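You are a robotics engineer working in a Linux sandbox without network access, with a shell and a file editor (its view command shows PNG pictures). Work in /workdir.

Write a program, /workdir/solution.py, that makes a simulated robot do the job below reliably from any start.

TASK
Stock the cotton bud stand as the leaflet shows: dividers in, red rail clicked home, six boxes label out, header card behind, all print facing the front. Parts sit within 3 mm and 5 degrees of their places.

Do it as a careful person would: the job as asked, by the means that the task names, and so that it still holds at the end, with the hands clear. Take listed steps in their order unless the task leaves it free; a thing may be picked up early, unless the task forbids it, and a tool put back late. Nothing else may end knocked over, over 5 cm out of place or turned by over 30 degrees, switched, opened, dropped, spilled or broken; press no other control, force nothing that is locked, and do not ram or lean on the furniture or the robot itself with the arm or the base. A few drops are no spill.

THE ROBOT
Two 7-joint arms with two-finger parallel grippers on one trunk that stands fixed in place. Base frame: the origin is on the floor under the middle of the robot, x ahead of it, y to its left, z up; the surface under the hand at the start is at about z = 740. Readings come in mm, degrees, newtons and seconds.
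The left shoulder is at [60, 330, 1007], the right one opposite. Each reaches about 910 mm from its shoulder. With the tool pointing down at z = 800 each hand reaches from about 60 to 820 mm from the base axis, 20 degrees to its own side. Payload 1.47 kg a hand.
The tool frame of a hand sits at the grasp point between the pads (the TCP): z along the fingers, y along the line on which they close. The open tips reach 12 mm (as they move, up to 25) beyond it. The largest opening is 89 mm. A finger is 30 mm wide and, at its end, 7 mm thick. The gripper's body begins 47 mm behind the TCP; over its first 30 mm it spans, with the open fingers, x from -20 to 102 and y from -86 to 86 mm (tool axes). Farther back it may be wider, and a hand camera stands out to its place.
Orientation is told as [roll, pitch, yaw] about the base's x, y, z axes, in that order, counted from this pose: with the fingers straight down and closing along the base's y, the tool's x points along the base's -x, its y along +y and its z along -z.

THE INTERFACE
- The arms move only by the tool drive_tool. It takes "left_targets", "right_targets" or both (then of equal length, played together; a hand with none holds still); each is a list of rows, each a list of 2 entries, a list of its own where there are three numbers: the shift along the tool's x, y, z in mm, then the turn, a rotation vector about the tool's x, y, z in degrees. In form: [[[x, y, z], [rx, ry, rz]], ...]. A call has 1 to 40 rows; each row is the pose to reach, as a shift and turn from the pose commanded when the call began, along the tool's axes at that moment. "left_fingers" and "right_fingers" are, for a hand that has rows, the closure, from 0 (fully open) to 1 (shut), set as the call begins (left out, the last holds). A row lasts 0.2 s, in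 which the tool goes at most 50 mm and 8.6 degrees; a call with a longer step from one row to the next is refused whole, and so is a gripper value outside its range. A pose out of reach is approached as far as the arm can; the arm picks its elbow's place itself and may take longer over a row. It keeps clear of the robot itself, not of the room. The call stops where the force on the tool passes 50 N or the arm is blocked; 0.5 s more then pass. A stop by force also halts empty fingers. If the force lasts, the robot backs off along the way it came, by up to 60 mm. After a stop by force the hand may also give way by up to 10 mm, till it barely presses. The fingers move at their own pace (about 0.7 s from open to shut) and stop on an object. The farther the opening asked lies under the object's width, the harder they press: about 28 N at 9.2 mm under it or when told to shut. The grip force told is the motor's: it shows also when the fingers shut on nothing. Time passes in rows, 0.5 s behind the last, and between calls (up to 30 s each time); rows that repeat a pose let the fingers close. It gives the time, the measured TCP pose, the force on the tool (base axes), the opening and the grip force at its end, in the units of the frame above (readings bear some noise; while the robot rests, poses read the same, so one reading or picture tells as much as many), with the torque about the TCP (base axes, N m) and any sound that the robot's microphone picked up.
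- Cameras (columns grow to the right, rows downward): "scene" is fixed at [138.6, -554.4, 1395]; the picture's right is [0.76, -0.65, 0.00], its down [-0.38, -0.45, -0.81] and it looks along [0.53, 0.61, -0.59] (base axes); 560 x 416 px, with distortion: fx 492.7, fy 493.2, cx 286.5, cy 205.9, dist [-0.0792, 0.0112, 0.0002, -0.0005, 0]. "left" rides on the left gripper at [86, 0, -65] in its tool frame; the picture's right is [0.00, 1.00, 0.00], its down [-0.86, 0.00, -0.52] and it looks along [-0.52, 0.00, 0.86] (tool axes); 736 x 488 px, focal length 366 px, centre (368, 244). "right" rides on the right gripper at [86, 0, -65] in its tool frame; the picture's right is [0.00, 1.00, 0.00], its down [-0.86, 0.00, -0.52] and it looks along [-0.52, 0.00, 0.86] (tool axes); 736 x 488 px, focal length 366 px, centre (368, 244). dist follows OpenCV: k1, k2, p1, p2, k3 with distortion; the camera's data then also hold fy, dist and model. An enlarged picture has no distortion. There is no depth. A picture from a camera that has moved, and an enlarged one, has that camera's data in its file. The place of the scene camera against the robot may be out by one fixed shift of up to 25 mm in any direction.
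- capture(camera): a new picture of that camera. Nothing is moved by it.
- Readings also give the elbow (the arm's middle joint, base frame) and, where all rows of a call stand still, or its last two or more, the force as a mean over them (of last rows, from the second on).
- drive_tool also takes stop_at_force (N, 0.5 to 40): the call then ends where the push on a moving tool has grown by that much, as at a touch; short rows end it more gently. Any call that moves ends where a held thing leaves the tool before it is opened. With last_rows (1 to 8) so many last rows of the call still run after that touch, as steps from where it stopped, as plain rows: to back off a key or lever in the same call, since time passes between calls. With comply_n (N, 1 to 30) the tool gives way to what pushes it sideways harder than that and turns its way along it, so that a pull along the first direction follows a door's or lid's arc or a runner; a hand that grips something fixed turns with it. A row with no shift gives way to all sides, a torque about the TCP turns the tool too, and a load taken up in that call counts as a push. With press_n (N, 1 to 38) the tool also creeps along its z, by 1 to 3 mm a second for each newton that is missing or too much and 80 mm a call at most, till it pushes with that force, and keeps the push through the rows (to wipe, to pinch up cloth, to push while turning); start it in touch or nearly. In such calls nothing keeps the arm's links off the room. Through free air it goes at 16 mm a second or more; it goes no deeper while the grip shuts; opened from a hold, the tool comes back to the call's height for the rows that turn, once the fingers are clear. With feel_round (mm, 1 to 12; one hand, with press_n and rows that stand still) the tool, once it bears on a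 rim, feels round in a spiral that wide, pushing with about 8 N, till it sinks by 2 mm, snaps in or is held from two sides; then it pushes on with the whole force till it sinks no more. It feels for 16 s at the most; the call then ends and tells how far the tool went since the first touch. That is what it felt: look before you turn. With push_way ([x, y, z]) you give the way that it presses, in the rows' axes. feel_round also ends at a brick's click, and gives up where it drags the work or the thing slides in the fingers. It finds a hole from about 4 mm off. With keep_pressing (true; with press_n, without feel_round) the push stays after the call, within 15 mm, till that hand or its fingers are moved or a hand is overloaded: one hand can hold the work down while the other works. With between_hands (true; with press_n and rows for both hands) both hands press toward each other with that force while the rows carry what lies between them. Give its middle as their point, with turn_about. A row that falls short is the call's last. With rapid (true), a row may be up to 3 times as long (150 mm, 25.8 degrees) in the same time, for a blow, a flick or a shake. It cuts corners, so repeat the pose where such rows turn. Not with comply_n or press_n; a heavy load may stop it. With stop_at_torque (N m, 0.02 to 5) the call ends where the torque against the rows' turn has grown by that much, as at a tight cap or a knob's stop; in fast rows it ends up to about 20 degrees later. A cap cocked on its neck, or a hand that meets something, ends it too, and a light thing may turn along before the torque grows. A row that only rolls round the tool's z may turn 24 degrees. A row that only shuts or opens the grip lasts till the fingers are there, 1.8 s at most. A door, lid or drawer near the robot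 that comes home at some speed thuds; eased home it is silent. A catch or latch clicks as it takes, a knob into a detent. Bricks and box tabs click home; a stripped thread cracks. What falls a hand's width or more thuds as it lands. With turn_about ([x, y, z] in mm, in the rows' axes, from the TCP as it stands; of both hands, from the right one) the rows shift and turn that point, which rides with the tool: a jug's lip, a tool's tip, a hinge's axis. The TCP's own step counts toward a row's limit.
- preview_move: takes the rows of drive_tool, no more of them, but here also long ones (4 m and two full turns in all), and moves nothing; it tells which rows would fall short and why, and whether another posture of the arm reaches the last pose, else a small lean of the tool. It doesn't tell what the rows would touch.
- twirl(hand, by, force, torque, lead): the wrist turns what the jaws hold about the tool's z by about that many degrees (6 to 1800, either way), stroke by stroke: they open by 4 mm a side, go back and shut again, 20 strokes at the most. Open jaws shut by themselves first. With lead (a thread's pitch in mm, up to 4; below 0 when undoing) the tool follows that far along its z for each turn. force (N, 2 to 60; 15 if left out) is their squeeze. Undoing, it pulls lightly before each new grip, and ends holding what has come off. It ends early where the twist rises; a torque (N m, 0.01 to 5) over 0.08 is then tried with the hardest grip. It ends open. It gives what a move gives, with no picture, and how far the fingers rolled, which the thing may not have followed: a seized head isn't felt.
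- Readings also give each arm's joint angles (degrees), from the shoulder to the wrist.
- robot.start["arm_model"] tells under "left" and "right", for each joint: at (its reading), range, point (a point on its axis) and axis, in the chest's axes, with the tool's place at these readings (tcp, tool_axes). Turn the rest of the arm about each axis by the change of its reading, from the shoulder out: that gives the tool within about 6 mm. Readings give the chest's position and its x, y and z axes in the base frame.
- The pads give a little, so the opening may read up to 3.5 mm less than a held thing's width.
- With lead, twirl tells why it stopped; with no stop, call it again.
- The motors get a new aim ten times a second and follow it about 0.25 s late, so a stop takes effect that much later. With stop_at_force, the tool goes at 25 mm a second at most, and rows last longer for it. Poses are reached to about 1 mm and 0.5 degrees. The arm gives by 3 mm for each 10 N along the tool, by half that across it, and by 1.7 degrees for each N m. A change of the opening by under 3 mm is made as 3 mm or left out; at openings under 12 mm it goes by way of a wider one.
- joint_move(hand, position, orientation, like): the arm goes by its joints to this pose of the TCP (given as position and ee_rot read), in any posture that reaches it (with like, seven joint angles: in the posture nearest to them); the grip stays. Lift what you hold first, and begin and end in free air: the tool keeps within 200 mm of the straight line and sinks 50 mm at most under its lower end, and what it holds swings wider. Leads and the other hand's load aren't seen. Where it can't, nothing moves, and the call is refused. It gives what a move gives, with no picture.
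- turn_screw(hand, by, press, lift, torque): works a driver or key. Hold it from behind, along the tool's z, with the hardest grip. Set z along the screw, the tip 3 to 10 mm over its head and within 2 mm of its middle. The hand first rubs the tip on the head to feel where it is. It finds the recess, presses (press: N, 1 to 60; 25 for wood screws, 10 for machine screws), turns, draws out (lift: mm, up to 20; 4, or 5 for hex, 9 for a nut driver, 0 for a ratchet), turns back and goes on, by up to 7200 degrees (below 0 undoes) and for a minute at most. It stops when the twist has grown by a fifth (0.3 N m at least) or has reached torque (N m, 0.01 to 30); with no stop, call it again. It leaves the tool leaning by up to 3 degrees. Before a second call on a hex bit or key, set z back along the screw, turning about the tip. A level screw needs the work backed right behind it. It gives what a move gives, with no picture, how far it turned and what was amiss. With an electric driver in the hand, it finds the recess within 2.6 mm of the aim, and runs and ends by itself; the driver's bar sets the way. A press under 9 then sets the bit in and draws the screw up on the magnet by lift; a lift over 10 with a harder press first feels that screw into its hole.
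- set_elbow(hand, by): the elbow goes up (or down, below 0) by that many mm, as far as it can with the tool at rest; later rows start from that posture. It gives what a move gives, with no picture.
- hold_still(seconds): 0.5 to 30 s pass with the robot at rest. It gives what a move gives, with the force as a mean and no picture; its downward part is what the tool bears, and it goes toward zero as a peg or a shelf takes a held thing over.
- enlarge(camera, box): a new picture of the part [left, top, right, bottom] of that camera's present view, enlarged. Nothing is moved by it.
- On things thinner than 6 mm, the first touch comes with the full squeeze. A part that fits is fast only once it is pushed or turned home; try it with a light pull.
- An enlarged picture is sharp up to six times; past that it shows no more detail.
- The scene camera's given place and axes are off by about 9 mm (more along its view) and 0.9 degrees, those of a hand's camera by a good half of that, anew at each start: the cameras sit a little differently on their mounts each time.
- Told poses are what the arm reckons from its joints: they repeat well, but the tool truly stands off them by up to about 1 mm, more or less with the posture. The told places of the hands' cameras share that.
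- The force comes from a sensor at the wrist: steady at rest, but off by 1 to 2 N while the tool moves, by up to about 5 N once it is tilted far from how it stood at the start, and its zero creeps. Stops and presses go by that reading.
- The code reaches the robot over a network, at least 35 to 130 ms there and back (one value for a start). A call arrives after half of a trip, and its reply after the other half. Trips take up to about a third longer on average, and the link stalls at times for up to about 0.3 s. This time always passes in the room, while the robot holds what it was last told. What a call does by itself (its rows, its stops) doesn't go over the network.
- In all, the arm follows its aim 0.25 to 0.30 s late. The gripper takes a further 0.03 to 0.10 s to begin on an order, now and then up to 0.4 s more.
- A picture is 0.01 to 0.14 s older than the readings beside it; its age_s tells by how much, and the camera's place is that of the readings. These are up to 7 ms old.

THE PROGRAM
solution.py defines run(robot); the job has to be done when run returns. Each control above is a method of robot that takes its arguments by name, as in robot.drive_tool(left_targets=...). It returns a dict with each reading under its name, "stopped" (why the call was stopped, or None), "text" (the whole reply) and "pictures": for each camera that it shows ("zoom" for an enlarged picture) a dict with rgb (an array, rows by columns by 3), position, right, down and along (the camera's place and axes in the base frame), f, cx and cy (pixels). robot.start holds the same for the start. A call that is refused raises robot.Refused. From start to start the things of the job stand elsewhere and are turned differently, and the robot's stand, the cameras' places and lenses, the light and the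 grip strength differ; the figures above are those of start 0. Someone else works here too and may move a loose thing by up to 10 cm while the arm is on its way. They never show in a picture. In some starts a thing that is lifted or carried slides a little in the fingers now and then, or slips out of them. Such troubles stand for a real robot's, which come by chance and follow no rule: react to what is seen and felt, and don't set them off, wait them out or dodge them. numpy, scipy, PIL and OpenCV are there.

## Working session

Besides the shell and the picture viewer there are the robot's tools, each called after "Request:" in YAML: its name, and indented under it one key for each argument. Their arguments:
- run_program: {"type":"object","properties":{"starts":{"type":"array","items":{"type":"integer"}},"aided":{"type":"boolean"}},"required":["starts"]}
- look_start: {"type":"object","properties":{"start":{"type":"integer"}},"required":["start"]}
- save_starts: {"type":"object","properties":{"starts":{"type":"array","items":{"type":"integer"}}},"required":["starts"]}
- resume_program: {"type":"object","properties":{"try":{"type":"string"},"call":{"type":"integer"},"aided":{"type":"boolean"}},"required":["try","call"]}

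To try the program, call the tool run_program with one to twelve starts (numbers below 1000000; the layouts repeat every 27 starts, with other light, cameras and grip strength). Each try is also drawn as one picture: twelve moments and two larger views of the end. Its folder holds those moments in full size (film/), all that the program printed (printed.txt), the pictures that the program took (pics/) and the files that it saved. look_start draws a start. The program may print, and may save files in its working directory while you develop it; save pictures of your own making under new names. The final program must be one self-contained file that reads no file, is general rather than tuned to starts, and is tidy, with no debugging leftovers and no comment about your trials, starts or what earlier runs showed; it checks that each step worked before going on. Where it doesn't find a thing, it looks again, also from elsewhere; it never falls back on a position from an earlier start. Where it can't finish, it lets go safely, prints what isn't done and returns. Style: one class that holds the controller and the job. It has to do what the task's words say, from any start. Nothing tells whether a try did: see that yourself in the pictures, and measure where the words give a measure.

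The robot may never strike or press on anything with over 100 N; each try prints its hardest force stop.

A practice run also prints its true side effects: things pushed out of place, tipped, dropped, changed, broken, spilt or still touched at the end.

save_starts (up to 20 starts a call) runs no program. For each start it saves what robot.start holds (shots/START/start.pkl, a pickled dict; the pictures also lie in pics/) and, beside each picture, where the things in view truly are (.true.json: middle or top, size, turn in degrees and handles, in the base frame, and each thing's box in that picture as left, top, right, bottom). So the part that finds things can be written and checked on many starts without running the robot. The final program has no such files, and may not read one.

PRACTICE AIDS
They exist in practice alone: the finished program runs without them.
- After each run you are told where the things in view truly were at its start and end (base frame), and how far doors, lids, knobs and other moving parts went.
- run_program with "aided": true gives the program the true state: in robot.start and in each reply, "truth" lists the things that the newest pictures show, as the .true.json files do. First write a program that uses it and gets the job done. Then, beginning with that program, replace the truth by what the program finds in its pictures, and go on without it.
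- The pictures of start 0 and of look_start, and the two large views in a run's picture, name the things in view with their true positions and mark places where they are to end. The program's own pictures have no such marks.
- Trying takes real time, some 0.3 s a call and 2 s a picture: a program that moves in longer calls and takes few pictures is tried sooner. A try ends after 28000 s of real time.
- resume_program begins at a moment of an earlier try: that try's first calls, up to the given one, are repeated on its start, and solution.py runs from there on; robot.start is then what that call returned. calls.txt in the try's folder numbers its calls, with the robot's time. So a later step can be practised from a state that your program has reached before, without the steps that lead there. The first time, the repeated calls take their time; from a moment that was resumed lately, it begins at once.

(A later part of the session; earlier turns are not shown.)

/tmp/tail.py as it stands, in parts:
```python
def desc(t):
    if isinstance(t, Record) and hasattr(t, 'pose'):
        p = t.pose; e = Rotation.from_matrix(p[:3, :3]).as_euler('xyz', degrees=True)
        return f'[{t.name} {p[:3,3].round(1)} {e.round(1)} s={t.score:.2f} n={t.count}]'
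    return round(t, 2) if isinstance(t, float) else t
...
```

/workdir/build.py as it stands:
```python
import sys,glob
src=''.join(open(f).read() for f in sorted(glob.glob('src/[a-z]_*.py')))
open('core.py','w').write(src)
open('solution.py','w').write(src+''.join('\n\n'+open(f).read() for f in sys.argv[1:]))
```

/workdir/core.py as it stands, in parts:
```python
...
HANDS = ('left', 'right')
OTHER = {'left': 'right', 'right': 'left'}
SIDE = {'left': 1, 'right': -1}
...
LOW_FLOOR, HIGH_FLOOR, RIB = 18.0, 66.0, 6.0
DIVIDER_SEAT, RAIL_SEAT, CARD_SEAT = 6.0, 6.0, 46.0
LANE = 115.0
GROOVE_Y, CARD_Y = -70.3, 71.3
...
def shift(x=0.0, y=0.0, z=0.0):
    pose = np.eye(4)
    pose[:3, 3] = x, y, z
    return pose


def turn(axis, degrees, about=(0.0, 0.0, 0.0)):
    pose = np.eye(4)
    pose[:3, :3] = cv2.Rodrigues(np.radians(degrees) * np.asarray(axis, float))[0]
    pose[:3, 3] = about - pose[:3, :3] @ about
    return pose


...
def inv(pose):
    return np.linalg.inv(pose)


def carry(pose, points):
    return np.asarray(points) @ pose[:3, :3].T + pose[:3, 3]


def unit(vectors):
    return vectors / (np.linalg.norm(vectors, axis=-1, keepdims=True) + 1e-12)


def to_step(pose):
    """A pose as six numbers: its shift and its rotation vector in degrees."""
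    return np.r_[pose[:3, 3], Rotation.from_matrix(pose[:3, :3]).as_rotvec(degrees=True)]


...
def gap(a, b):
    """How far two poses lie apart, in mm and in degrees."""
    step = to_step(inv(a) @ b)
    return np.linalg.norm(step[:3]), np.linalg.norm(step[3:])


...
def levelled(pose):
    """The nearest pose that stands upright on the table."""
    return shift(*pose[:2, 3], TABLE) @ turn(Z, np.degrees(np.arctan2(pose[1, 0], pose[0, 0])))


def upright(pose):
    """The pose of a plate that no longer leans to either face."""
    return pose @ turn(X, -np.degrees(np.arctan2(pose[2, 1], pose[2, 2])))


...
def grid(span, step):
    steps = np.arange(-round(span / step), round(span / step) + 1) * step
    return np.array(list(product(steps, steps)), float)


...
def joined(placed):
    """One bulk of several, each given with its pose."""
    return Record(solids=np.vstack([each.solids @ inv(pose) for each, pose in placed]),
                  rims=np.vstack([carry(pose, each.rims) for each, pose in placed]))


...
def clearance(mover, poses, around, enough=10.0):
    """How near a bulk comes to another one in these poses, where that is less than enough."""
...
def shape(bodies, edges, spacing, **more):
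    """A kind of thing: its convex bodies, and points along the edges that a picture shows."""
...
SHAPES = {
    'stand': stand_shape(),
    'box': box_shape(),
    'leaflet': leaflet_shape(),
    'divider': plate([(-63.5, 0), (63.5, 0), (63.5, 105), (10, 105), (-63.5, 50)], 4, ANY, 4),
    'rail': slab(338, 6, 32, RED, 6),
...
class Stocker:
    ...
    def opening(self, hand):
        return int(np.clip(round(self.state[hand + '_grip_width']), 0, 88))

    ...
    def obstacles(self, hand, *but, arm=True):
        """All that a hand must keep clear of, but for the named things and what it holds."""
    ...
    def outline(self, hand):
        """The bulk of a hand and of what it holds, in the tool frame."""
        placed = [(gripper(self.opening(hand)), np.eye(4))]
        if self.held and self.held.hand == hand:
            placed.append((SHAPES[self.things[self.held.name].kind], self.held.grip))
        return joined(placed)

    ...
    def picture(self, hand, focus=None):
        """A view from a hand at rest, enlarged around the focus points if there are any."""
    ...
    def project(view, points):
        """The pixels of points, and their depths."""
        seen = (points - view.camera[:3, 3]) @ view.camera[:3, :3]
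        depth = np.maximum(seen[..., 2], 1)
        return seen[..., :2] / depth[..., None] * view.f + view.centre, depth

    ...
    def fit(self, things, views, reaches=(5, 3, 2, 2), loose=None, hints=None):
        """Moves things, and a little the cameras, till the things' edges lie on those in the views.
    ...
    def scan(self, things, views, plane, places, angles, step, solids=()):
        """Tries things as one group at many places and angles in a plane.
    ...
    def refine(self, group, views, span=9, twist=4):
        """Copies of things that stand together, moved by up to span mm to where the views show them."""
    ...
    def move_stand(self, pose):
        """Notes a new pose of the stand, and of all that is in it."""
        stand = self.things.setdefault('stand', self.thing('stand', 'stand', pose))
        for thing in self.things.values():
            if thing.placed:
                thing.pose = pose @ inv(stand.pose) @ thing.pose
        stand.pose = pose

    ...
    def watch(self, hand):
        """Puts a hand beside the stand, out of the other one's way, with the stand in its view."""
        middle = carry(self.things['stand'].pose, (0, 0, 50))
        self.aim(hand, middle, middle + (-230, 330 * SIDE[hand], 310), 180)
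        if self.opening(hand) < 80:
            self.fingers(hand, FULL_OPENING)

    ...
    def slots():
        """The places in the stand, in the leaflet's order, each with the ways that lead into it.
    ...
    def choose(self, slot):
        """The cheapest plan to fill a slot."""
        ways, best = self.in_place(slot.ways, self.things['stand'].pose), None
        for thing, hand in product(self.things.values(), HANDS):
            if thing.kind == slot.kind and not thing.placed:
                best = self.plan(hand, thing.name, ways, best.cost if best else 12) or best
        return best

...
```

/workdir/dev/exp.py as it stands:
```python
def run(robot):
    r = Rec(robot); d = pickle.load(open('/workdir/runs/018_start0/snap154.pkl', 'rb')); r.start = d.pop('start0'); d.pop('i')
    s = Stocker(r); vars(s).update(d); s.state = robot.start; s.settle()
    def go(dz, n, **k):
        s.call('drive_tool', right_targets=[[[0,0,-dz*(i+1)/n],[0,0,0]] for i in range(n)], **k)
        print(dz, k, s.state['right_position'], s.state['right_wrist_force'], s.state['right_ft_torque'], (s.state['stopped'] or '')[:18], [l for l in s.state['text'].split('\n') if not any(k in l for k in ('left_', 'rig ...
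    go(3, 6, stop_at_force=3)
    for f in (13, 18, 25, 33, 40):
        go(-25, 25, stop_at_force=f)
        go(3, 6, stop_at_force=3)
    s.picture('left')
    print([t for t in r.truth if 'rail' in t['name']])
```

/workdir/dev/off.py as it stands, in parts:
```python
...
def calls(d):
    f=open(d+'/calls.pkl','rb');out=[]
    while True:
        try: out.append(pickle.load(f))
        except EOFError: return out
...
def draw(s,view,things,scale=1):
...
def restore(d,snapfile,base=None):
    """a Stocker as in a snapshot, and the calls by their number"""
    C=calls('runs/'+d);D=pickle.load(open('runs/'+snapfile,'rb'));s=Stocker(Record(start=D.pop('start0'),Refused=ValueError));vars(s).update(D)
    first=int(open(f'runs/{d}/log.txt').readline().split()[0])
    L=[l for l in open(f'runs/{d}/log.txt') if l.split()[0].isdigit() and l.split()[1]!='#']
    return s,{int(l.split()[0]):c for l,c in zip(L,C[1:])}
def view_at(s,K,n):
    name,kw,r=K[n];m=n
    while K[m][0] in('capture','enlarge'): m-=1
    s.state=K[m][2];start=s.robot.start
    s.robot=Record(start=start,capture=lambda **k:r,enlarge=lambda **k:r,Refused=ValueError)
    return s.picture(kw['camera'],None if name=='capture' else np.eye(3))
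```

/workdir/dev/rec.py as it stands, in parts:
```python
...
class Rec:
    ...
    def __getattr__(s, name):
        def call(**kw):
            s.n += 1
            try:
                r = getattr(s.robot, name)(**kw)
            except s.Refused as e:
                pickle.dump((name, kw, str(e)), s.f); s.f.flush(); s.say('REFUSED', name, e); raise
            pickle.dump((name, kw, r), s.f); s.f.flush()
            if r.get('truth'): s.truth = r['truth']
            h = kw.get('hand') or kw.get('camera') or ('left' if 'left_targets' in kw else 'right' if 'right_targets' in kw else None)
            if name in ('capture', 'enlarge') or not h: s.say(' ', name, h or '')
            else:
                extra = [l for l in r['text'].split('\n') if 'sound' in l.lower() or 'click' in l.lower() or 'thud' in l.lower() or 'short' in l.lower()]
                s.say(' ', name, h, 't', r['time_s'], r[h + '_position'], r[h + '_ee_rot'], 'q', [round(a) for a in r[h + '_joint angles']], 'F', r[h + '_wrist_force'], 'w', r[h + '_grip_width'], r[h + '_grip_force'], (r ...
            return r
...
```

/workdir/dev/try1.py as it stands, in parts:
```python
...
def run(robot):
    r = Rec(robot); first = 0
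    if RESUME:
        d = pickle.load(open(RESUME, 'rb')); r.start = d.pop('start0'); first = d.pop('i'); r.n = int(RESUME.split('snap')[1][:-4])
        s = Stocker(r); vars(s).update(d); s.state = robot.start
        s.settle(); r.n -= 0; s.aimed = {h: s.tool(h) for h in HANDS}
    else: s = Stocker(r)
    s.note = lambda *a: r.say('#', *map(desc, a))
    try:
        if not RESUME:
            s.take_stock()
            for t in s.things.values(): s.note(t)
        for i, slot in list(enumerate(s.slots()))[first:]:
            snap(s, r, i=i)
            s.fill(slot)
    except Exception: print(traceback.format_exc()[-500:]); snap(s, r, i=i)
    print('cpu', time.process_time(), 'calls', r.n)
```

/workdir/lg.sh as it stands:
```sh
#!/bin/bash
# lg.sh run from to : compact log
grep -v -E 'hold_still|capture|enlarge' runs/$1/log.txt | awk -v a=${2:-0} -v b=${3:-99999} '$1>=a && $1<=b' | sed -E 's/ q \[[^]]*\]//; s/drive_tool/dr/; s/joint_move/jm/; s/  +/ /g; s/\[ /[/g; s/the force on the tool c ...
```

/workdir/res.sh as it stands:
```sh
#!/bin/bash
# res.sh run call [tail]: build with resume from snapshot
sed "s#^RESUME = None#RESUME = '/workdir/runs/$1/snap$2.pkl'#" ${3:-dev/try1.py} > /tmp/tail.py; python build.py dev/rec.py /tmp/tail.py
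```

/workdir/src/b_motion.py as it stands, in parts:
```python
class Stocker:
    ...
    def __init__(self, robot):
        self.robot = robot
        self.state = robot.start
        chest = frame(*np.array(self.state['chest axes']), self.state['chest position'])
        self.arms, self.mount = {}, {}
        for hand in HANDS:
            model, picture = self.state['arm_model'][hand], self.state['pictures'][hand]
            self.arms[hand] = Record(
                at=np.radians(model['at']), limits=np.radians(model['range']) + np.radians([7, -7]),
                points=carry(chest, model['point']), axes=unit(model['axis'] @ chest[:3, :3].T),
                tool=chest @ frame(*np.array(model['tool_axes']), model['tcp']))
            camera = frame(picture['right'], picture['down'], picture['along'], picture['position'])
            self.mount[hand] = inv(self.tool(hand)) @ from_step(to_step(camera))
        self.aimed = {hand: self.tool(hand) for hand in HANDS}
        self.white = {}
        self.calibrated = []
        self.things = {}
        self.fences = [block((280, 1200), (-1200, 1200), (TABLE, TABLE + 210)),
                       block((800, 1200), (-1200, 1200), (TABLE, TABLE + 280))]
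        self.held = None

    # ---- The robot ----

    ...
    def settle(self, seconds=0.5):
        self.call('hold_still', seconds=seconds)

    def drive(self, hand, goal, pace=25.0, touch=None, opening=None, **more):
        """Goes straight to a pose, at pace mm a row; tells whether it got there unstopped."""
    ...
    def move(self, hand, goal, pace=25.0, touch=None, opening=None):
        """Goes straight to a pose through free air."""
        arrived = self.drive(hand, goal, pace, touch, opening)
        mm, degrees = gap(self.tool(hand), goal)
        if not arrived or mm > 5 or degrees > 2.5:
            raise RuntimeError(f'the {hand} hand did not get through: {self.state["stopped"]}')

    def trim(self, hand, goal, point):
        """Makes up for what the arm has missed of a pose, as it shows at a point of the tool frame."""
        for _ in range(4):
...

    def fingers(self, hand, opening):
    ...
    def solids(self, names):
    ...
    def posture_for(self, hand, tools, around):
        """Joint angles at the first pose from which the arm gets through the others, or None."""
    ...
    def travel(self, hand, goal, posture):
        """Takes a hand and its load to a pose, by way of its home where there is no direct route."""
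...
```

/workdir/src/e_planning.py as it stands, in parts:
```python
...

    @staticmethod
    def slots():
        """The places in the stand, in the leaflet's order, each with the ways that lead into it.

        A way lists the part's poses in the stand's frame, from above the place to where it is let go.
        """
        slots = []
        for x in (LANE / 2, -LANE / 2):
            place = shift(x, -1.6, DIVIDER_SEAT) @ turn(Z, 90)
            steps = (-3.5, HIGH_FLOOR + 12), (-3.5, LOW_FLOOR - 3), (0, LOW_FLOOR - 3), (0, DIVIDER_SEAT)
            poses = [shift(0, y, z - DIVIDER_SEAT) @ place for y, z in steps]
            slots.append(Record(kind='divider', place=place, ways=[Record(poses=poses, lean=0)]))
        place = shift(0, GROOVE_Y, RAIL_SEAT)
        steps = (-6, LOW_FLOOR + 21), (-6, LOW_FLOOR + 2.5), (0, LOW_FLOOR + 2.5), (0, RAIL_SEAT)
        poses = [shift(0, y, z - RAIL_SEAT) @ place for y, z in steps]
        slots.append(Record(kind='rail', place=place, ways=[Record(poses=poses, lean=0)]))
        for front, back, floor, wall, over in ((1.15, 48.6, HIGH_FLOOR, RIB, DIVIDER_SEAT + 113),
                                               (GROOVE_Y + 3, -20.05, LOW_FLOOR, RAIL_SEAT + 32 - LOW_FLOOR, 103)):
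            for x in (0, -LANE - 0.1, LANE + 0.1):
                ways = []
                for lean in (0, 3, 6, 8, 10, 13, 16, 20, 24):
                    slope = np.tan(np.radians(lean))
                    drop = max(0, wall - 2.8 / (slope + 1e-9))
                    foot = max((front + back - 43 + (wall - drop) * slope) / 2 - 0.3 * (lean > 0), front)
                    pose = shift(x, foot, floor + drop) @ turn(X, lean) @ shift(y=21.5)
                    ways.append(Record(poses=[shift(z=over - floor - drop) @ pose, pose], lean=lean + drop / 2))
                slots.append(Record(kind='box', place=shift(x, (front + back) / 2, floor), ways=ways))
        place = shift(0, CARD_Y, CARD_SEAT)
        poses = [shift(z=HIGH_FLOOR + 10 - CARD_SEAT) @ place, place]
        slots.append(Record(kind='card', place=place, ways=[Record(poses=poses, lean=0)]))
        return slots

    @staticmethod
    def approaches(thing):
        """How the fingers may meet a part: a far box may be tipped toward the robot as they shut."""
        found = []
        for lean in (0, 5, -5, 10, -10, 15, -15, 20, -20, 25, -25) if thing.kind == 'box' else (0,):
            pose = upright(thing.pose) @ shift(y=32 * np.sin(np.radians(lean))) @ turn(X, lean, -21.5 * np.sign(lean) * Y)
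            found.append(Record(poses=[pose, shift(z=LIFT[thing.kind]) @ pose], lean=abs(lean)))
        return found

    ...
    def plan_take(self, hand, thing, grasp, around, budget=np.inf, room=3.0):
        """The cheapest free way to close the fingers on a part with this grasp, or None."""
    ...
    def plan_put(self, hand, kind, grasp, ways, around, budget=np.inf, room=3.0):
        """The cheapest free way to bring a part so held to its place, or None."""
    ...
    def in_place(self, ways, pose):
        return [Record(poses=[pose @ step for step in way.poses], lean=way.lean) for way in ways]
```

```bash
cd /workdir && cat > t4.py <<'E'
from dev.off import *
for d in ('019_start0','020_start0'):
    C=calls('runs/'+d)
    for c in [C[0]]+[c[2] for c in C[1:3]]:
        print(d,c['time_s'],c['right_position'],c['right_wrist_force'],c['text'].split('\n')[-1][:200],[ (t['centre'],t['tilt']) for t in c.get('truth',[]) if t['name']=='price rail'])
E
python t4.py; tail -22 runs/020_start0/calls.txt
```

```text
019_start0 303.6 [566.3, 112.7, 787.4] [2.2, -1.5, 0.0] stopped in row 15 (right hand): the force on the tool changed by as much as was asked; the commanded pose now lies on the row's line, as far along as the tool got [([566.0, 114.0, 762.0], 0)]
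019_start0 304.8 [566.3, 112.7, 787.4] [2.3, -1.5, 0.2] chest axes: [[1.0, 0.0, 0.0], [0.0, 1.0, 0.0], [0.0, 0.0, 1.0]] [([566.0, 114.0, 762.0], 0)]
019_start0 307.0 [566.3, 112.7, 787.4] [-5.0, -8.3, 14.8] chest axes: [[1.0, 0.0, 0.0004], [0.0, 1.0, 0.0002], [-0.0004, -0.0002, 1.0]] [([566.0, 114.0, 762.0], 0)]
020_start0 303.6 [566.3, 112.7, 787.4] [2.2, -1.5, 0.0] stopped in row 15 (right hand): the force on the tool changed by as much as was asked; the commanded pose now lies on the row's line, as far along as the tool got [([566.0, 114.0, 762.0], 0)]
020_start0 304.8 [566.3, 112.7, 787.4] [2.3, -1.5, 0.2] chest axes: [[1.0, 0.0, 0.0], [0.0, 1.0, 0.0], [0.0, 0.0, 1.0]] [([566.0, 114.0, 762.0], 0)]
020_start0 306.4 [566.3, 112.7, 787.4] [1.4, -0.6, -0.1] stopped in row 5 (right hand): the force on the tool changed by as much as was asked; the commanded pose now lies on the row's line, as far along as the tool got [([566.0, 114.0, 762.0], 0)]
144 280.2 s drive_tool
145 281.1 s drive_tool
146 283.5 s drive_tool
147 285.4 s drive_tool
148 288.9 s drive_tool
149 292.4 s drive_tool
150 295.7 s drive_tool
151 299.4 s drive_tool
152 303.6 s drive_tool
153 304.8 s hold_still
154 306.4 s drive_tool
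155 309.0 s drive_tool
156 310.6 s drive_tool
157 313.9 s drive_tool
158 315.3 s drive_tool
159 319.1 s drive_tool
160 320.6 s drive_tool
161 325.4 s drive_tool
162 326.8 s drive_tool
163 332.2 s drive_tool
164 333.8 s drive_tool
165 333.9 s capture
```

```bash
cd /workdir && sed -i 's/for f in (13, 18, 25, 33, 40)/for f in (8, 14, 25)/' dev/exp.py && python build.py dev/rec.py dev/exp.py
```

```text
(no output)
```

Request:
resume_program:
  try: "018_start0"
  call: 148
  aided: true

```text
start 0: the program ran to its end; ended at 306 s after 9 calls; force stops 0; side effects: bs rail is still touched; picture: runs/021_start0/film.png
truly, at the start (base frame, mm): cotton bud stand middle [636.0, 111.0, 780.0], turned -93.0 degrees; lane divider middle [631.0, 505.0, 798.0], turned -17.0 degrees; lane divider middle [619.0, -329.0, 798.0], turned -3.0 degrees; header card middle [643.0, 544.0, 841.0], turned -17.0 degrees; new bud box middle [482.0, 357.0, 778.0], turned -167.0 degrees; new bud box middle [593.0, 369.0, 778.0], turned 103.0 degrees; new bud box middle [668.0, 378.0, 778.0], turned -84.0 degrees; new bud box middle [518.0, -187.0, 778.0], turned -27.0 degrees; new bud box middle [630.0, -175.0, 778.0], turned 98.0 degrees; new bud box middle [814.0, -159.0, 778.0], turned -120.0 degrees; price rail middle [463.0, 114.0, 761.0], turned -82.0 degrees; rail rest middle [463.0, 114.0, 747.0], turned -82.0 degrees
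truly, at the end (base frame, mm): cotton bud stand middle [636.0, 111.0, 780.0], turned -93.0 degrees; lane divider middle [636.0, 169.0, 799.0], turned -3.0 degrees; lane divider middle [632.0, 53.0, 799.0], turned -3.0 degrees; header card middle [722.0, 520.0, 863.0], turned -17.0 degrees; new bud box middle [482.0, 357.0, 778.0], turned -167.0 degrees; new bud box middle [593.0, 369.0, 778.0], turned 103.0 degrees; new bud box middle [668.0, 378.0, 778.0], turned -84.0 degrees; new bud box middle [518.0, -187.0, 778.0], turned -27.0 degrees; new bud box middle [630.0, -175.0, 778.0], turned 98.0 degrees; new bud box middle [814.0, -159.0, 778.0], turned -120.0 degrees; price rail middle [566.0, 114.0, 762.0], turned -93.0 degrees; rail rest middle [463.0, 114.0, 747.0], turned -82.0 degrees; leaflet middle [872.0, 201.0, 873.0], turned -86.0 degrees; card rest middle [637.0, 524.0, 755.0], turned -17.0 degrees; divider rest middle [619.0, -328.0, 755.0], turned -3.0 degrees
3 {'stop_at_force': 3} [565.9, 113.7, 792.0] [1.2, 0.2, -0.5] [-0.08, 0.09, -0.01]  []
-25 {'stop_at_force': 8} [566.4, 113.2, 789.0] [0.6, -1.7, 0.5] [0.02, 0.05, 0.0] stopped in row 10  []
3 {'stop_at_force': 3} [565.9, 113.6, 791.7] [1.2, -0.3, -0.7] [0.0, 0.07, -0.03]  []
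-25 {'stop_at_force': 14} [566.4, 112.8, 787.9] [0.0, -2.4, 0.1] [0.04, -0.02, -0.02] stopped in row 14  ['heard: snap']
3 {'stop_at_force': 3} [566.4, 112.8, 787.9] [1.9, -2.3, -0.6] [0.02, 0.02, -0.01] stopped in row 2 ( []
-25 {'stop_at_force': 25} [566.4, 112.8, 787.8] [0.9, -1.5, -0.6] [-0.01, 0.02, -0.03] stopped in row 16  []
3 {'stop_at_force': 3} [566.4, 112.8, 787.8] [1.0, -1.3, -0.1] [0.0, 0.0, -0.03] stopped in row 4 ( []
[{'name': 'price rail', 'centre': [566.0, 114.0, 762.0], 'size': [338.0, 6.0, 32.0], 'yaw': -93.0, 'tilt': 0, 'foot_top_z': [746.0, 778.0]}, {'name': 'rail rest', 'centre': [463.0, 114.0, 747.0], 'size': [360.0, 40.0, 14.0], 'yaw': -82.0, 'tilt': 0, 'foot_top_z': [740.0, 754.0]}]
```

```bash
cd /workdir; sed -i "s/'sound' in l.lower() or/'heard' in l.lower() or/" dev/rec.py; cat > t4.py <<'E'
from dev.off import *
s,K=restore('018_start0','018_start0/snap160.pkl')
s.state=K[160][2]
slot=s.slots()[3]
p=s.choose(slot);print(p.name,p.hand,p.cost,p.take.opening,to_step(p.take.tools[0]),np.degrees(p.take.posture))
hand=p.hand;mover,around=s.outline(hand),s.obstacles(hand)
goal=p.take.tools[0]
print(s.opening(hand),clearance(mover,[goal],around,30))
for up in (0,30,60,100,150,210): print(up,[round(float(clearance(mover,[shift(*(up*Z+back*unit((s.arms[hand].points[0]-goal[:3,3])*(1,1,0))))@goal],around,30)),1) for back in (0,30,70,140,220)])
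for n,t in s.things.items(): print(desc(t), round(float(clearance(mover,[goal],joined([(SHAPES[t.kind],t.pose)]),30)),1))
E
python t4.py
```

```text
box 6 left 0.4845985781030397 65 [ 517.64 -187.65  861.79 -175.01   42.08    0.  ] [48.51 52.84  0.   55.38  0.   71.78 21.46]
66 -26.903625
0 [-26.9, -25.6, -25.4, -22.0, 20.4]
30 [-32.3, -34.2, -36.2, -22.0, 20.4]
60 [-25.8, -28.6, -25.6, -22.0, 20.4]
100 [-25.8, -26.5, -19.2, -21.6, 8.6]
150 [-32.3, -35.7, -36.2, -21.5, 1.2]
210 [-34.7, -37.8, -29.5, -17.8, 16.2]
stand [636.4 111.2 740.3] [  0.1  -0.1 -92.8] s=0.99 n=2949 30.0
leaflet [874.4 201.3 740.3] [ -0.1   0.1 -85.7] s=0.88 n=172 30.0
box 1 [668.1 377.5 740.2] [ -0.   -0.  -83.6] s=0.98 n=308 30.0
box 2 [481.4 356.9 740.1] [  -0.     0.  -167.2] s=0.97 n=268 30.0
box 3 [ 814.5 -159.6  740. ] [   0.    -0.  -120.2] s=0.96 n=402 30.0
box 4 [ 630.3 -175.6  740.2] [ 0.  -0.  97.8] s=0.92 n=402 30.0
box 5 [593.  368.6 740. ] [  0.    0.  102.7] s=0.92 n=269 30.0
box 6 [ 517.6 -187.6  740.3] [  0.   0. -27.] s=0.89 n=305 26.2
rail rest [462.7 113.3 740.1] [ -0.   -0.  -82.4] s=0.87 n=341 30.0
rail [566.2 114.6 746.2] [  0.1  -0.1 -92.8] s=0.94 n=325 30.0
card rest [636.7 523.1 740. ] [  0.    0.  -17.2] s=0.74 n=155 30.0
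card [747.2 510.  770.5] [ -0.8 -15.2 -17.2] s=0.93 n=146 30.0
divider rest [ 618.7 -329.   740. ] [-0.   0.  -2.7] s=0.81 n=261 30.0
right divider [632.1  53.8 746.4] [-0.1 -0.1 -2.8] s=0.94 n=213 30.0
left divider [637.6 168.7 746.2] [-0.1 -0.1 -2.8] s=0.96 n=209 30.0
```

```bash
cd /workdir && python - <<'E'
import re
p='src/e_planning.py';s=open(p).read()
a=s.index("    @staticmethod\n    def slots():");b=s.index("    @staticmethod\n    def approaches")
new='''    @staticmethod
    def places():
        """The places in the stand, in the leaflet's order, each with the ways that lead into it.

        A way lists the part's poses in the stand's frame, from above the place to where it is let
        go; at its mouth, the part's lead is about to enter. Long plates enter with a corner first.
        """
        def slot(kind, place, ways, lead=0 * X):
            return Record(kind=kind, place=place, ways=ways, lead=lead, part=None)

        def way(place, steps, mouth, lead=0 * X):
            poses = [shift(x, y, z - place[2, 3]) @ place @ turn(Y, -tilt, lead) for x, y, z, tilt in steps]
            return [Record(poses=poses, mouth=mouth, lean=0)]

        slots = []
        for x in (LANE / 2, -LANE / 2):
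            place = shift(x, -1.6, DIVIDER_SEAT) @ turn(Z, 90)
            steps = [(0, y, z, 0) for y, z in ((-3.5, HIGH_FLOOR + 28), (-3.5, HIGH_FLOOR + 3), (-3.5, LOW_FLOOR - 3),
                                               (0, LOW_FLOOR - 3), (0, DIVIDER_SEAT))]
            slots.append(slot('divider', place, way(place, steps, 1), 30 * X))
        place, lead = shift(0, GROOVE_Y, RAIL_SEAT), -169 * X
        steps = ((0, -6, LOW_FLOOR + 36, 0), (0, -6, LOW_FLOOR + 3, 1), (0, 0, LOW_FLOOR + 3, 1),
                 (0, 0, LOW_FLOOR - 4, 1), (0, 0, LOW_FLOOR - 6, 0), (0, 0, RAIL_SEAT + 1, 0))
        slots.append(slot('rail', place, way(place, steps, 2, lead), lead))
        for front, back, floor, wall, over in ((1.15, 48.6, HIGH_FLOOR, RIB, DIVIDER_SEAT + 108),
                                               (GROOVE_Y + 3, -20.05, LOW_FLOOR, RAIL_SEAT + 32 - LOW_FLOOR, 98)):
            for x in (0, -LANE - 0.1, LANE + 0.1):
                ways = []
                for lean in (0, 3, 6, 8, 10, 13, 16, 20, 24):
                    slope = np.tan(np.radians(lean))
                    drop = max(0, wall - 2.8 / (slope + 1e-9))
                    foot = max((front + back - 43 + (wall - drop) * slope) / 2 - 0.3 * (lean > 0), front)
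                    pose = shift(x, foot, floor + drop) @ turn(X, lean) @ shift(y=21.5)
                    poses = [shift(z=z - floor - drop) @ pose for z in (over + 20, over, floor + drop)]
                    ways.append(Record(poses=poses, mouth=1, lean=lean + drop / 2))
                slots.append(slot('box', shift(x, (front + back) / 2, floor), ways))
        place, lead = shift(0, CARD_Y, CARD_SEAT), -100 * X
        steps = ((2, 0, HIGH_FLOOR + 26, 2), (2, 0, HIGH_FLOOR + 3, 2), (2, 0, HIGH_FLOOR - 4, 2),
                 (-0.6, 0, HIGH_FLOOR - 4, 2), (-0.6, 0, HIGH_FLOOR - 5, 0), (0, 0, CARD_SEAT, 0))
        return slots + [slot('card', place, way(place, steps, 1, lead), lead)]

'''
s=s[:a]+new+s[b:]
s=s.replace('''        return [Record(poses=[pose @ step for step in way.poses], lean=way.lean) for way in ways]''',
'''        return [Record(**dict(vars(way), poses=[pose @ step for step in way.poses])) for way in ways]''')
open(p,'w').write(s)
p='src/b_motion.py';s=open(p).read()
s=s.replace("        self.held = None\n\n    # ---- The robot","        self.slots = self.places()\n        self.held = None\n\n    # ---- The robot")
open(p,'w').write(s)
E
cat > src/f_job.py <<'E'

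    # ---- Taking and putting ----

    def group(self, thing):
        """A part with its rest and with what else stands in that."""
        return [thing] + [other for other in self.things.values() if other is not thing and thing.rest
                          and not other.placed and thing.rest in (other.name, other.rest)]

    def grab(self, plan):
        """Goes to a part, makes sure of where it is, and closes the fingers on it."""
        hand, thing = plan.hand, self.things[plan.name]
        self.watch(OTHER[hand])
        self.fingers(hand, plan.take.opening)
        self.travel(hand, plan.take.tools[0], plan.take.posture)
        self.settle()
        copies = self.refine(self.group(thing), [self.picture(hand)])
        self.note('close look', *copies)
        if copies[0].score < 0.6:
            raise RuntimeError(f'the {thing.name} is not where it was')
        for copy in copies:
            if copy.score > 0.6:
                self.things[copy.name].pose = copy.pose
        take = self.plan_take(hand, thing, plan.grasp, self.obstacles(hand, thing.name), room=1.5)
        if take is None:
            raise RuntimeError(f'the way to the {thing.name} is not free')
        self.move(hand, take.tools[0], pace=8, opening=take.opening)
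        self.move(hand, take.tools[1], pace=4, touch=4)
        thickness = SHAPES[thing.kind].thickness
        self.fingers(hand, thickness - 4 if thing.kind == 'box' else 0)
        if not -4 < self.state[hand + '_grip_width'] - thickness < 2 or self.opening(hand) < 2:
            self.fingers(hand, take.opening)
            self.move(hand, take.tools[0], pace=8)
            raise RuntimeError(f'the fingers did not close on the {thing.name}')
        self.held = Record(hand=hand, name=thing.name, grip=inv(plan.grasp.tool), depth=plan.grasp.depth)
        return take

    def let_go(self, opening):
        hand, depth = self.held.hand, self.held.depth
        self.held = None
        self.fingers(hand, opening)
        self.move(hand, self.aimed[hand] @ shift(z=-depth - 14), pace=5)

    def slide_card(self):
        """Uncovers the divider beside the card: the card goes along its slot and up onto the slot's end."""
        card = self.things['card']

        def poses():
            rest = self.things['card rest'].pose
            slot = rest @ shift(y=carry(inv(rest), card.pose[:3, 3])[1]) @ turn(Z, 180 * (rest[0, 0] < 0))
            start = inv(slot) @ upright(card.pose)
            own = turn(Z, 180 * (start[0, 0] < 0))
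            tilted = turn(Y, -np.degrees(np.arctan2(24, 93))) @ shift(100) @ own
            return [slot @ step for step in (shift(z=8) @ start, shift(start[0, 3] - 96, 0, 14) @ tilted,
                                             shift(10, 0, 14) @ tilted, shift(10, 0, 6.8) @ tilted)]

        plan = self.plan('left', 'card', [Record(poses=poses(), lean=0)])
        if plan is None:
            raise RuntimeError('the card is out of reach')
        self.note('plan card', plan.cost, plan.grasp.depth, to_step(plan.grasp.tool))
        self.grab(plan)
        for pose, pace in zip(poses(), (3, 3, 6, 2)):
            self.move('left', pose @ plan.grasp.tool, pace)
        self.let_go(18)
        self.settle()
        card.slack[[2, 4]] = 2
        for copy in self.refine(self.group(card), [self.picture('left')], 4, 2):
            self.note('slid', copy)
            self.things[copy.name].pose = copy.pose

    def sight_stand(self, hand, focus):
        """Finds the stand as this hand reckons; gives its view, and the other hand's made to agree."""
        self.settle()
        own = self.picture(hand)
        stand, = self.refine([self.thing('stand', 'stand', levelled(self.things['stand'].pose))], [own], 5, 2)
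        side = self.picture(OTHER[hand], focus)
        fixed = Record(**dict(vars(stand), slack=np.full(6, 1e-3)))
        side, = self.fit([fixed], [side], (10, 7, 5, 3, 2), [(2, 0.3)])
        self.note('stand', stand, fixed.score, fixed.count)
        if fixed.score < 0.6:
            raise RuntimeError('the stand is not where it was')
        self.move_stand(stand.pose)
        return [own, side]

    def measure(self, place):
        """Finds anew where the stand is and how the held part sits in the fingers."""
        hand, part = self.held.hand, self.things[self.held.name]
        corners = SHAPES[part.kind].corners
        views = self.sight_stand(hand, np.vstack([
            carry(part.pose, corners), carry(self.things['stand'].pose @ place, corners * (1.3, 1, 0))]))
        held, stand = Record(**vars(part)), Record(**vars(self.things['stand']))
        held.pivot, held.slack = inv(self.held.grip)[:3, 3], np.array([5, 0.3, 5, 0.2, 4, 0.2])
        stand.slack = np.array([1, 1, 0.5, 0.15, 0.15, 0.5])
        plane = held.pose @ shift(*held.pivot) @ turn(X, 90)
        around = self.solids(name for name in self.things if name != part.name)
        held.pose = self.scan([held], views, plane, grid(18, 1), np.arange(-12, 12.1), 1, around)[0][1] @ held.pose
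        self.fit([stand, held], views, (5, 3, 2, 2), [(1e-3, 1e-3), (1, 0.15)])
        self.note('measured', stand, held, to_step(inv(part.pose) @ held.pose))
        if held.score < 0.5:
            raise RuntimeError(f'the {part.name} is not to be seen in the hand')
        self.move_stand(stand.pose)
        part.pose, self.held.grip = held.pose, inv(self.tool(hand)) @ held.pose

    def way_in(self, slot):
        """The tool's poses and its posture for bringing the part, as it is held now, into a slot."""
        hand, name = self.held.hand, self.held.name
        grasp = Record(tool=inv(self.held.grip), depth=self.held.depth)
        around = self.obstacles(hand, name, arm=False)
        put = self.plan_put(hand, slot.kind, grasp, self.in_place(slot.ways, self.things['stand'].pose), around, room=1)
        if put:
            put.posture = self.posture_for(hand, put.tools, around)
        if not put or put.posture is None:
            raise RuntimeError(f'the {name} cannot be brought to its place as it is held')
        return put

    def insert(self, slot):
        """Brings the held part over its place and feels it in, a little aside if it does not go."""
        hand, part = self.held.hand, self.things[self.held.name]
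        put = self.way_in(slot)
        self.travel(hand, put.tools[0], put.posture)
        self.measure(slot.place)
        put = self.way_in(slot)
        for tool in put.tools[:put.way.mouth + 1]:
            self.move(hand, tool, pace=4, touch=5)
        for attempt, aside in enumerate((0, 0, 1, -1, 2, -2, 3, -3, 4, -4)):
            if attempt or slot.kind != 'box':
                self.measure(slot.place)
                put = self.way_in(slot)
            offset = shift(*put.way.poses[-1][:3, 1] * aside * 0.3)
            mouth, *inside = [offset @ tool for tool in put.tools[put.way.mouth:-1]]
            self.move(hand, mouth, pace=4)
            if slot.kind != 'box':
                self.trim(hand, mouth, carry(self.held.grip, slot.lead))
            bias = self.aimed[hand] @ inv(mouth)
            all(self.drive(hand, bias @ tool, pace=1.5, touch=4) for tool in inside + [shift(z=-3) @ inside[-1]])
            left = self.tool(hand)[2, 3] - inside[-1][2, 3]
            self.note('stopped', left, to_step(inv(self.things['stand'].pose @ slot.place) @ part.pose))
            if left < 2.5:
                break
            self.move(hand, shift(z=mouth[2, 3] - self.tool(hand)[2, 3]) @ self.aimed[hand], pace=4)
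        else:
            raise RuntimeError(f'the {part.name} does not go in')
        if slot.kind == 'rail':
            self.click_home(hand)
        self.let_go(put.opening)
        self.check(hand, part, slot)

    def click_home(self, hand):
        """Presses the held rail down ever harder, till a light pull no longer lifts it."""
        for force in (18, 28, 40):
            self.drive(hand, shift(z=-25) @ self.aimed[hand], pace=1, touch=force)
            if not self.drive(hand, shift(z=4) @ self.aimed[hand], pace=0.5, touch=3):
                return
        raise RuntimeError('the rail does not click home')

    def check(self, hand, part, slot):
        """Looks whether a part that was let go sits in its place."""
        part.pose = self.things['stand'].pose @ slot.place
        part.pivot, part.slack = np.zeros(3), np.array([2, 2, 2, 2, 2, 2.0])
        views = self.sight_stand(hand, carry(part.pose, SHAPES[part.kind].corners * (1.5, 1.5, 1)))
        place = self.things['stand'].pose @ slot.place
        seen, = self.refine([part], views, 4, 2)
        part.pose = seen.pose
        mm, degrees = gap(place @ shift(*SHAPES[part.kind].corners.mean(0)), seen.pose @ shift(*SHAPES[part.kind].corners.mean(0)))
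        self.note('check', seen, to_step(inv(place) @ seen.pose), mm, degrees)
        if seen.score < 0.5 or mm > 3.3 or degrees > 4:
            raise RuntimeError(f'the {part.name} does not sit in its place')
        part.placed, slot.part = True, part.name

    def choose(self, slot):
        """The cheapest plan to fill a slot; no hand reaches over to the other one's side."""
        stand, best = self.things['stand'].pose, None
        ways = self.in_place(slot.ways, stand)
        for thing, hand in product(self.things.values(), HANDS):
            if thing.kind == slot.kind and not thing.placed and SIDE[hand] * (thing.pose - stand)[1, 3] > -130:
                best = self.plan(hand, thing.name, ways, best.cost if best else 12) or best
        return best

    def fill(self, slot):
        plan = self.choose(slot)
        if plan is None and slot.kind == 'divider':
            self.slide_card()
            plan = self.choose(slot)
        if plan is None:
            raise RuntimeError(f'no {slot.kind} can be reached')
        self.note('plan', plan.name, plan.hand, plan.cost, plan.grasp.depth, to_step(plan.grasp.tool), plan.put.way.lean)
        take = self.grab(plan)
        self.move(plan.hand, take.tools[2], pace=5)
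        self.things[plan.name].rest = None
        self.insert(slot)

    def note(self, *things):
        pass
E
python - <<'E'
p='/workdir/dev/try1.py';s=open(p).read()
s=s.replace("s.slots()","s.slots").replace("vars(s).update(d);","d.pop('slots',0); vars(s).update(d);")
open(p,'w').write(s)
E
./res.sh 018_start0 120
```

```text
(no output)
```

Request:
resume_program:
  try: "018_start0"
  call: 120
  aided: true

```text
start 0: the program ran to its end; ended at 281 s after 23 calls; force stops 0; side effects: bs rail is still touched; picture: runs/022_start0/film.png
truly, at the start (base frame, mm): cotton bud stand middle [636.0, 111.0, 780.0], turned -93.0 degrees; lane divider middle [631.0, 505.0, 798.0], turned -17.0 degrees; lane divider middle [619.0, -329.0, 798.0], turned -3.0 degrees; header card middle [643.0, 544.0, 841.0], turned -17.0 degrees; new bud box middle [482.0, 357.0, 778.0], turned -167.0 degrees; new bud box middle [593.0, 369.0, 778.0], turned 103.0 degrees; new bud box middle [668.0, 378.0, 778.0], turned -84.0 degrees; new bud box middle [518.0, -187.0, 778.0], turned -27.0 degrees; new bud box middle [630.0, -175.0, 778.0], turned 98.0 degrees; new bud box middle [814.0, -159.0, 778.0], turned -120.0 degrees; price rail middle [463.0, 114.0, 761.0], turned -82.0 degrees; rail rest middle [463.0, 114.0, 747.0], turned -82.0 degrees
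truly, at the end (base frame, mm): cotton bud stand middle [636.0, 111.0, 780.0], turned -93.0 degrees; lane divider middle [636.0, 169.0, 799.0], turned -3.0 degrees; lane divider middle [632.0, 53.0, 799.0], turned -3.0 degrees; new bud box middle [482.0, 357.0, 778.0], turned -167.0 degrees; new bud box middle [593.0, 369.0, 778.0], turned 103.0 degrees; new bud box middle [668.0, 378.0, 778.0], turned -84.0 degrees; new bud box middle [518.0, -187.0, 778.0], turned -27.0 degrees; new bud box middle [630.0, -175.0, 778.0], turned 98.0 degrees; new bud box middle [814.0, -159.0, 778.0], turned -120.0 degrees; price rail middle [562.0, 115.0, 785.0], turned -92.0 degrees; rail rest middle [463.0, 114.0, 747.0], turned -82.0 degrees; leaflet middle [872.0, 201.0, 873.0], turned -86.0 degrees; card rest middle [637.0, 524.0, 755.0], turned -17.0 degrees
rt(slot)
    ~~~~~~~~~~~^^^^^^
  File "solution.py", line 1209, in insert
    self.move(hand, tool, pace=4, touch=5)
    ~~~~~~~~~^^^^^^^^^^^^^^^^^^^^^^^^^^^^^
  File "solution.py", line 401, in move
    raise RuntimeError(f'the {hand} hand did not get through: {self.state["stopped"]}')
RuntimeError: the right hand did not get through: stopped in row 8 (right hand): the force on the tool changed by as much as was asked; the commanded pose now lies on the row's line, as far along as the tool got

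cpu 1.599277496 calls 143
```

```bash
cd /workdir; ./lg.sh 022_start0 132 | cut -c1-230
```

```text
132 dr right t 265.6 [462.7, 113.6, 823.5] [0.0, -0.2, -82.4] F [0.5, -0.2, -0.1] w 25.5 0.2 
133 dr right t 268.3 [462.8, 113.3, 786.0] [0.0, -0.2, -82.4] F [0.2, -0.1, 0.1] w 25.5 0.2 
134 dr right t 269.9 [462.8, 113.4, 786.3] [0.0, -0.2, -82.4] F [0.1, -0.1, 0.2] w 6.1 26.9 
135 dr right t 271.4 [462.8, 113.1, 807.1] [0.0, -0.2, -82.4] F [0.2, -0.1, -0.5] w 6.1 27.2 
136 dr right t 272.7 [462.7, 113.4, 837.4] [0.0, -0.1, -82.4] F [0.1, 0.0, -0.5] w 6.1 27.0 
137 jm right t 273.9 [538.1, 93.6, 866.4] [-0.2, 0.0, -92.2] F [0.4, 0.3, -1.0] w 6.1 27.1 
138 dr right t 275.3 [560.3, 113.2, 836.2] [-0.2, 0.0, -92.7] F [0.2, -0.4, -0.6] w 6.1 27.7 
141 # stand [stand [636.7 111.1 740.2] [0. -0.1 -92.8] s=0.89 n=164] 0.94 375
141 # measured [stand [636.7 110.9 740.3] [0.1 -0.1 -92.8] s=0.94 n=541] [rail [560.5 113.3 795.6] [0.1 -0.3 -93. ] s=0.91 n=135] [-0.13 0.33 0.98 0.33 -0.31 -0.27]
142 dr right t 278.1 [560.3, 114.8, 835.0] [-0.2, 0.0, -92.7] F [0.1, 0.0, -0.7] w 6.1 27.1 
143 dr right t 280.6 [561.6, 114.9, 810.9] [0.0, -0.3, -92.3] F [0.0, -0.4, -0.5] w 6.1 27.6 stopped in row 8 (right hand): TOUCH
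```

```bash
cd /workdir && cat > t4.py <<'E'
from dev.off import *
s,K=restore('022_start0','022_start0/snap143.pkl')
print([(n,K[n][0]) for n in range(138,143)])
own=view_at(s,K,140);side=view_at(s,K,141)
rail=s.things['rail'];rail.pose=own.tool@s.held.grip;st=s.things['stand']
fixed=Record(**dict(vars(st),slack=np.full(6,1e-3)))
side,=s.fit([fixed],[side],(10,7,5,3,2),[(2,.3)])
a=draw(s,own,[st,rail],1);b=draw(s,side,[st,rail],1)
crops=[]
for v in (own,side):
    im=draw(s,v,[st,rail],6)
    for x in (-169,169):
        p=(s.project(v,carry(rail.pose,(x,0,12)))[0]*6).astype(int);im2=cv2.copyMakeBorder(im,2000,2000,2000,2000,0)
        p=np.clip(p+2000,184,np.array(im2.shape[1::-1])-184);crops.append(im2[p[1]-184:p[1]+184,p[0]-184:p[0]+184])
cv2.imwrite('m.png',np.vstack([np.hstack([a,cv2.resize(b,(736,488))]),np.hstack(crops)]))
E
python t4.py
```

```text
[(138, 'drive_tool'), (139, 'hold_still'), (140, 'capture'), (141, 'enlarge'), (142, 'drive_tool')]
```

View /workdir/m.png

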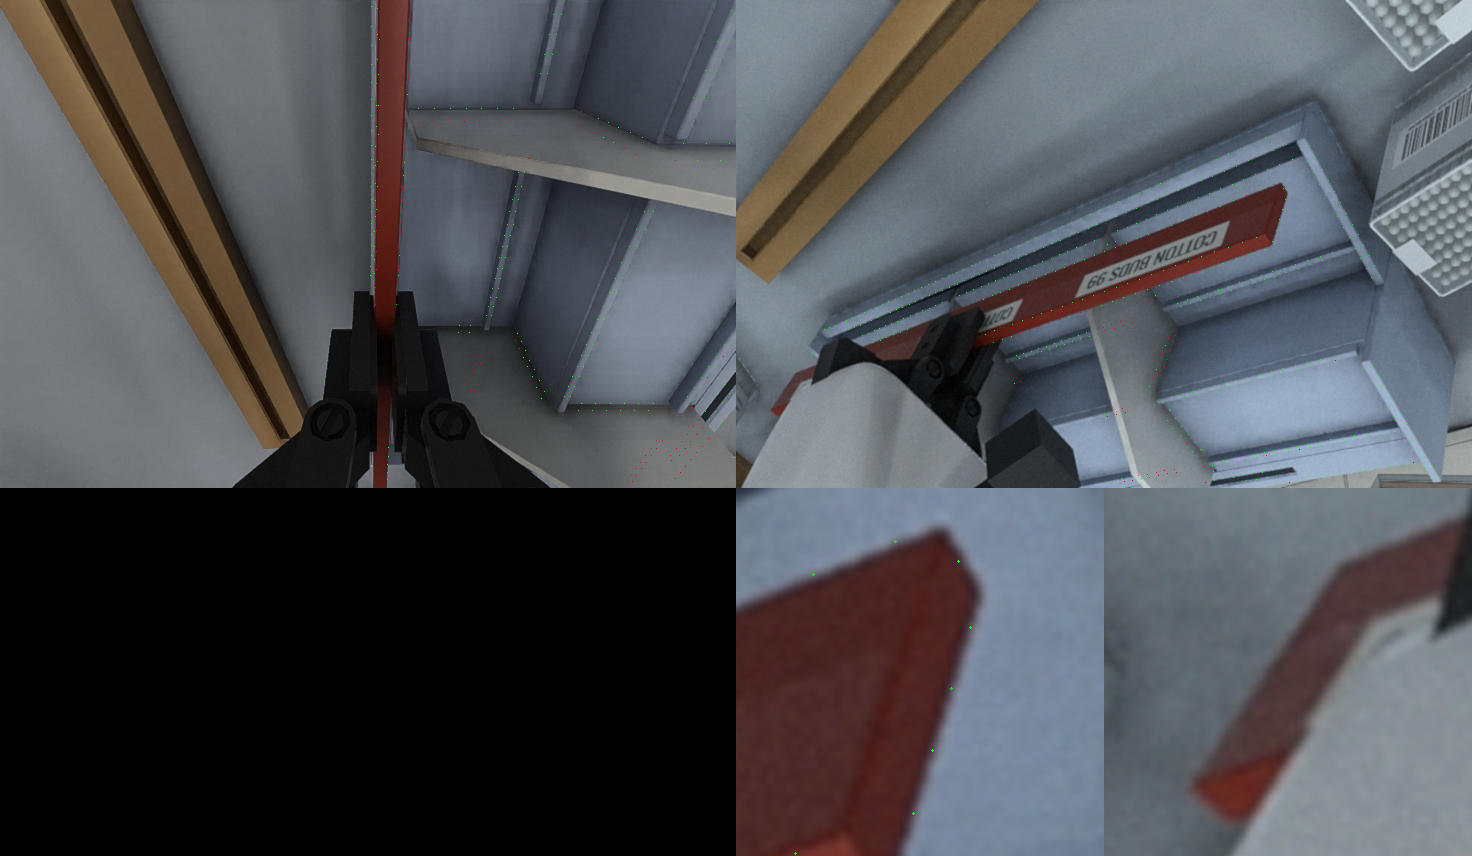

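```bash
cd /workdir && python - <<'E'
p='src/e_planning.py';s=open(p).read()
s=s.replace('''        steps = ((0, -6, LOW_FLOOR + 36, 0), (0, -6, LOW_FLOOR + 3, 1), (0, 0, LOW_FLOOR + 3, 1),
                 (0, 0, LOW_FLOOR - 4, 1), (0, 0, LOW_FLOOR - 6, 0), (0, 0, RAIL_SEAT + 1, 0))
''','''        steps = ((4.5, -6, LOW_FLOOR + 26, 3.6), (4.5, -6, LOW_FLOOR + 3, 3.6), (4.5, 0, LOW_FLOOR + 3, 3.6),
                 (4.5, 0, LOW_FLOOR - 4, 3.6), (-3, 0, LOW_FLOOR - 4, 3.6), (-2.8, 0, LOW_FLOOR - 6, 0),
                 (-2.6, 0, RAIL_SEAT + 1, 0))
''')
s=s.replace('''        steps = ((2, 0, HIGH_FLOOR + 26, 2), (2, 0, HIGH_FLOOR + 3, 2), (2, 0, HIGH_FLOOR - 4, 2),
                 (-0.6, 0, HIGH_FLOOR - 4, 2), (-0.6, 0, HIGH_FLOOR - 5, 0), (0, 0, CARD_SEAT, 0))''',
'''        steps = ((2.5, 0, HIGH_FLOOR + 26, 2), (2.5, 0, HIGH_FLOOR + 3, 2), (2.5, 0, HIGH_FLOOR - 4, 2),
                 (-1.5, 0, HIGH_FLOOR - 4, 2), (-1.5, 0, HIGH_FLOOR - 5, 0), (0, 0, CARD_SEAT, 0))''')
open(p,'w').write(s)
p='src/f_job.py';s=open(p).read()
a=s.index("            bias = self.aimed[hand] @ inv(mouth)");b=s.index("            left = self.tool(hand)")
s=s[:a]+"            self.feel(hand, [mouth] + inside + [shift(z=-3) @ inside[-1]])\n"+s[b:]
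s=s.replace('''    def insert(self, slot):''','''    def feel(self, hand, tools):
        """Follows poses till something stops the way down; a stop to the side moves the way over."""
        bias = self.aimed[hand] @ inv(tools[0])
        for before, tool in zip(tools, tools[1:]):
            sideways = abs((tool - before)[2, 3]) < 0.5
            if not self.drive(hand, bias @ tool, pace=0.6 if sideways else 1.5, touch=4):
                if not sideways:
                    return
                bias = shift(*(self.aimed[hand] - bias @ tool)[:2, 3]) @ bias

    def insert(self, slot):''')
open(p,'w').write(s)
E
./res.sh 018_start0 120
```

```text
(no output)
```

Request:
resume_program:
  try: "018_start0"
  call: 120
  aided: true

```text
start 0: the program ran to its end; ended at 275 s after 17 calls; force stops 0; side effects: none; picture: runs/023_start0/film.png
truly, at the start (base frame, mm): cotton bud stand middle [636.0, 111.0, 780.0], turned -93.0 degrees; lane divider middle [631.0, 505.0, 798.0], turned -17.0 degrees; lane divider middle [619.0, -329.0, 798.0], turned -3.0 degrees; header card middle [643.0, 544.0, 841.0], turned -17.0 degrees; new bud box middle [482.0, 357.0, 778.0], turned -167.0 degrees; new bud box middle [593.0, 369.0, 778.0], turned 103.0 degrees; new bud box middle [668.0, 378.0, 778.0], turned -84.0 degrees; new bud box middle [518.0, -187.0, 778.0], turned -27.0 degrees; new bud box middle [630.0, -175.0, 778.0], turned 98.0 degrees; new bud box middle [814.0, -159.0, 778.0], turned -120.0 degrees; price rail middle [463.0, 114.0, 761.0], turned -82.0 degrees; rail rest middle [463.0, 114.0, 747.0], turned -82.0 degrees
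truly, at the end (base frame, mm): cotton bud stand middle [636.0, 111.0, 780.0], turned -93.0 degrees; lane divider middle [636.0, 169.0, 799.0], turned -3.0 degrees; lane divider middle [632.0, 53.0, 799.0], turned -3.0 degrees; new bud box middle [482.0, 357.0, 778.0], turned -167.0 degrees; new bud box middle [593.0, 369.0, 778.0], turned 103.0 degrees; new bud box middle [518.0, -187.0, 778.0], turned -27.0 degrees; new bud box middle [630.0, -175.0, 778.0], turned 98.0 degrees; new bud box middle [814.0, -159.0, 778.0], turned -120.0 degrees; price rail middle [539.0, 89.0, 756.0], turned -93.0 degrees; rail rest middle [463.0, 114.0, 747.0], turned -82.0 degrees; leaflet middle [872.0, 201.0, 873.0], turned -86.0 degrees; divider rest middle [619.0, -328.0, 755.0], turned -3.0 degrees
ine 565, in pass_along
    self.call('joint_move', {hand: pose}, hand=hand, position=pose[:3, 3].tolist(),
    ~~~~~~~~~^^^^^^^^^^^^^^^^^^^^^^^^^^^^^^^^^^^^^^^^^^^^^^^^^^^^^^^^^^^^^^^^^^^^^^
              orientation=angles.tolist(), like=np.degrees(joints).tolist())
              ^^^^^^^^^^^^^^^^^^^^^^^^^^^^^^^^^^^^^^^^^^^^^^^^^^^^^^^^^^^^^^
  File "solution.py", line 375, in call
    raise RuntimeError(f'the {name} slipped out of the fingers')
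RuntimeError: the rail slipped out of the fingers

cpu 1.007966143 calls 137
```

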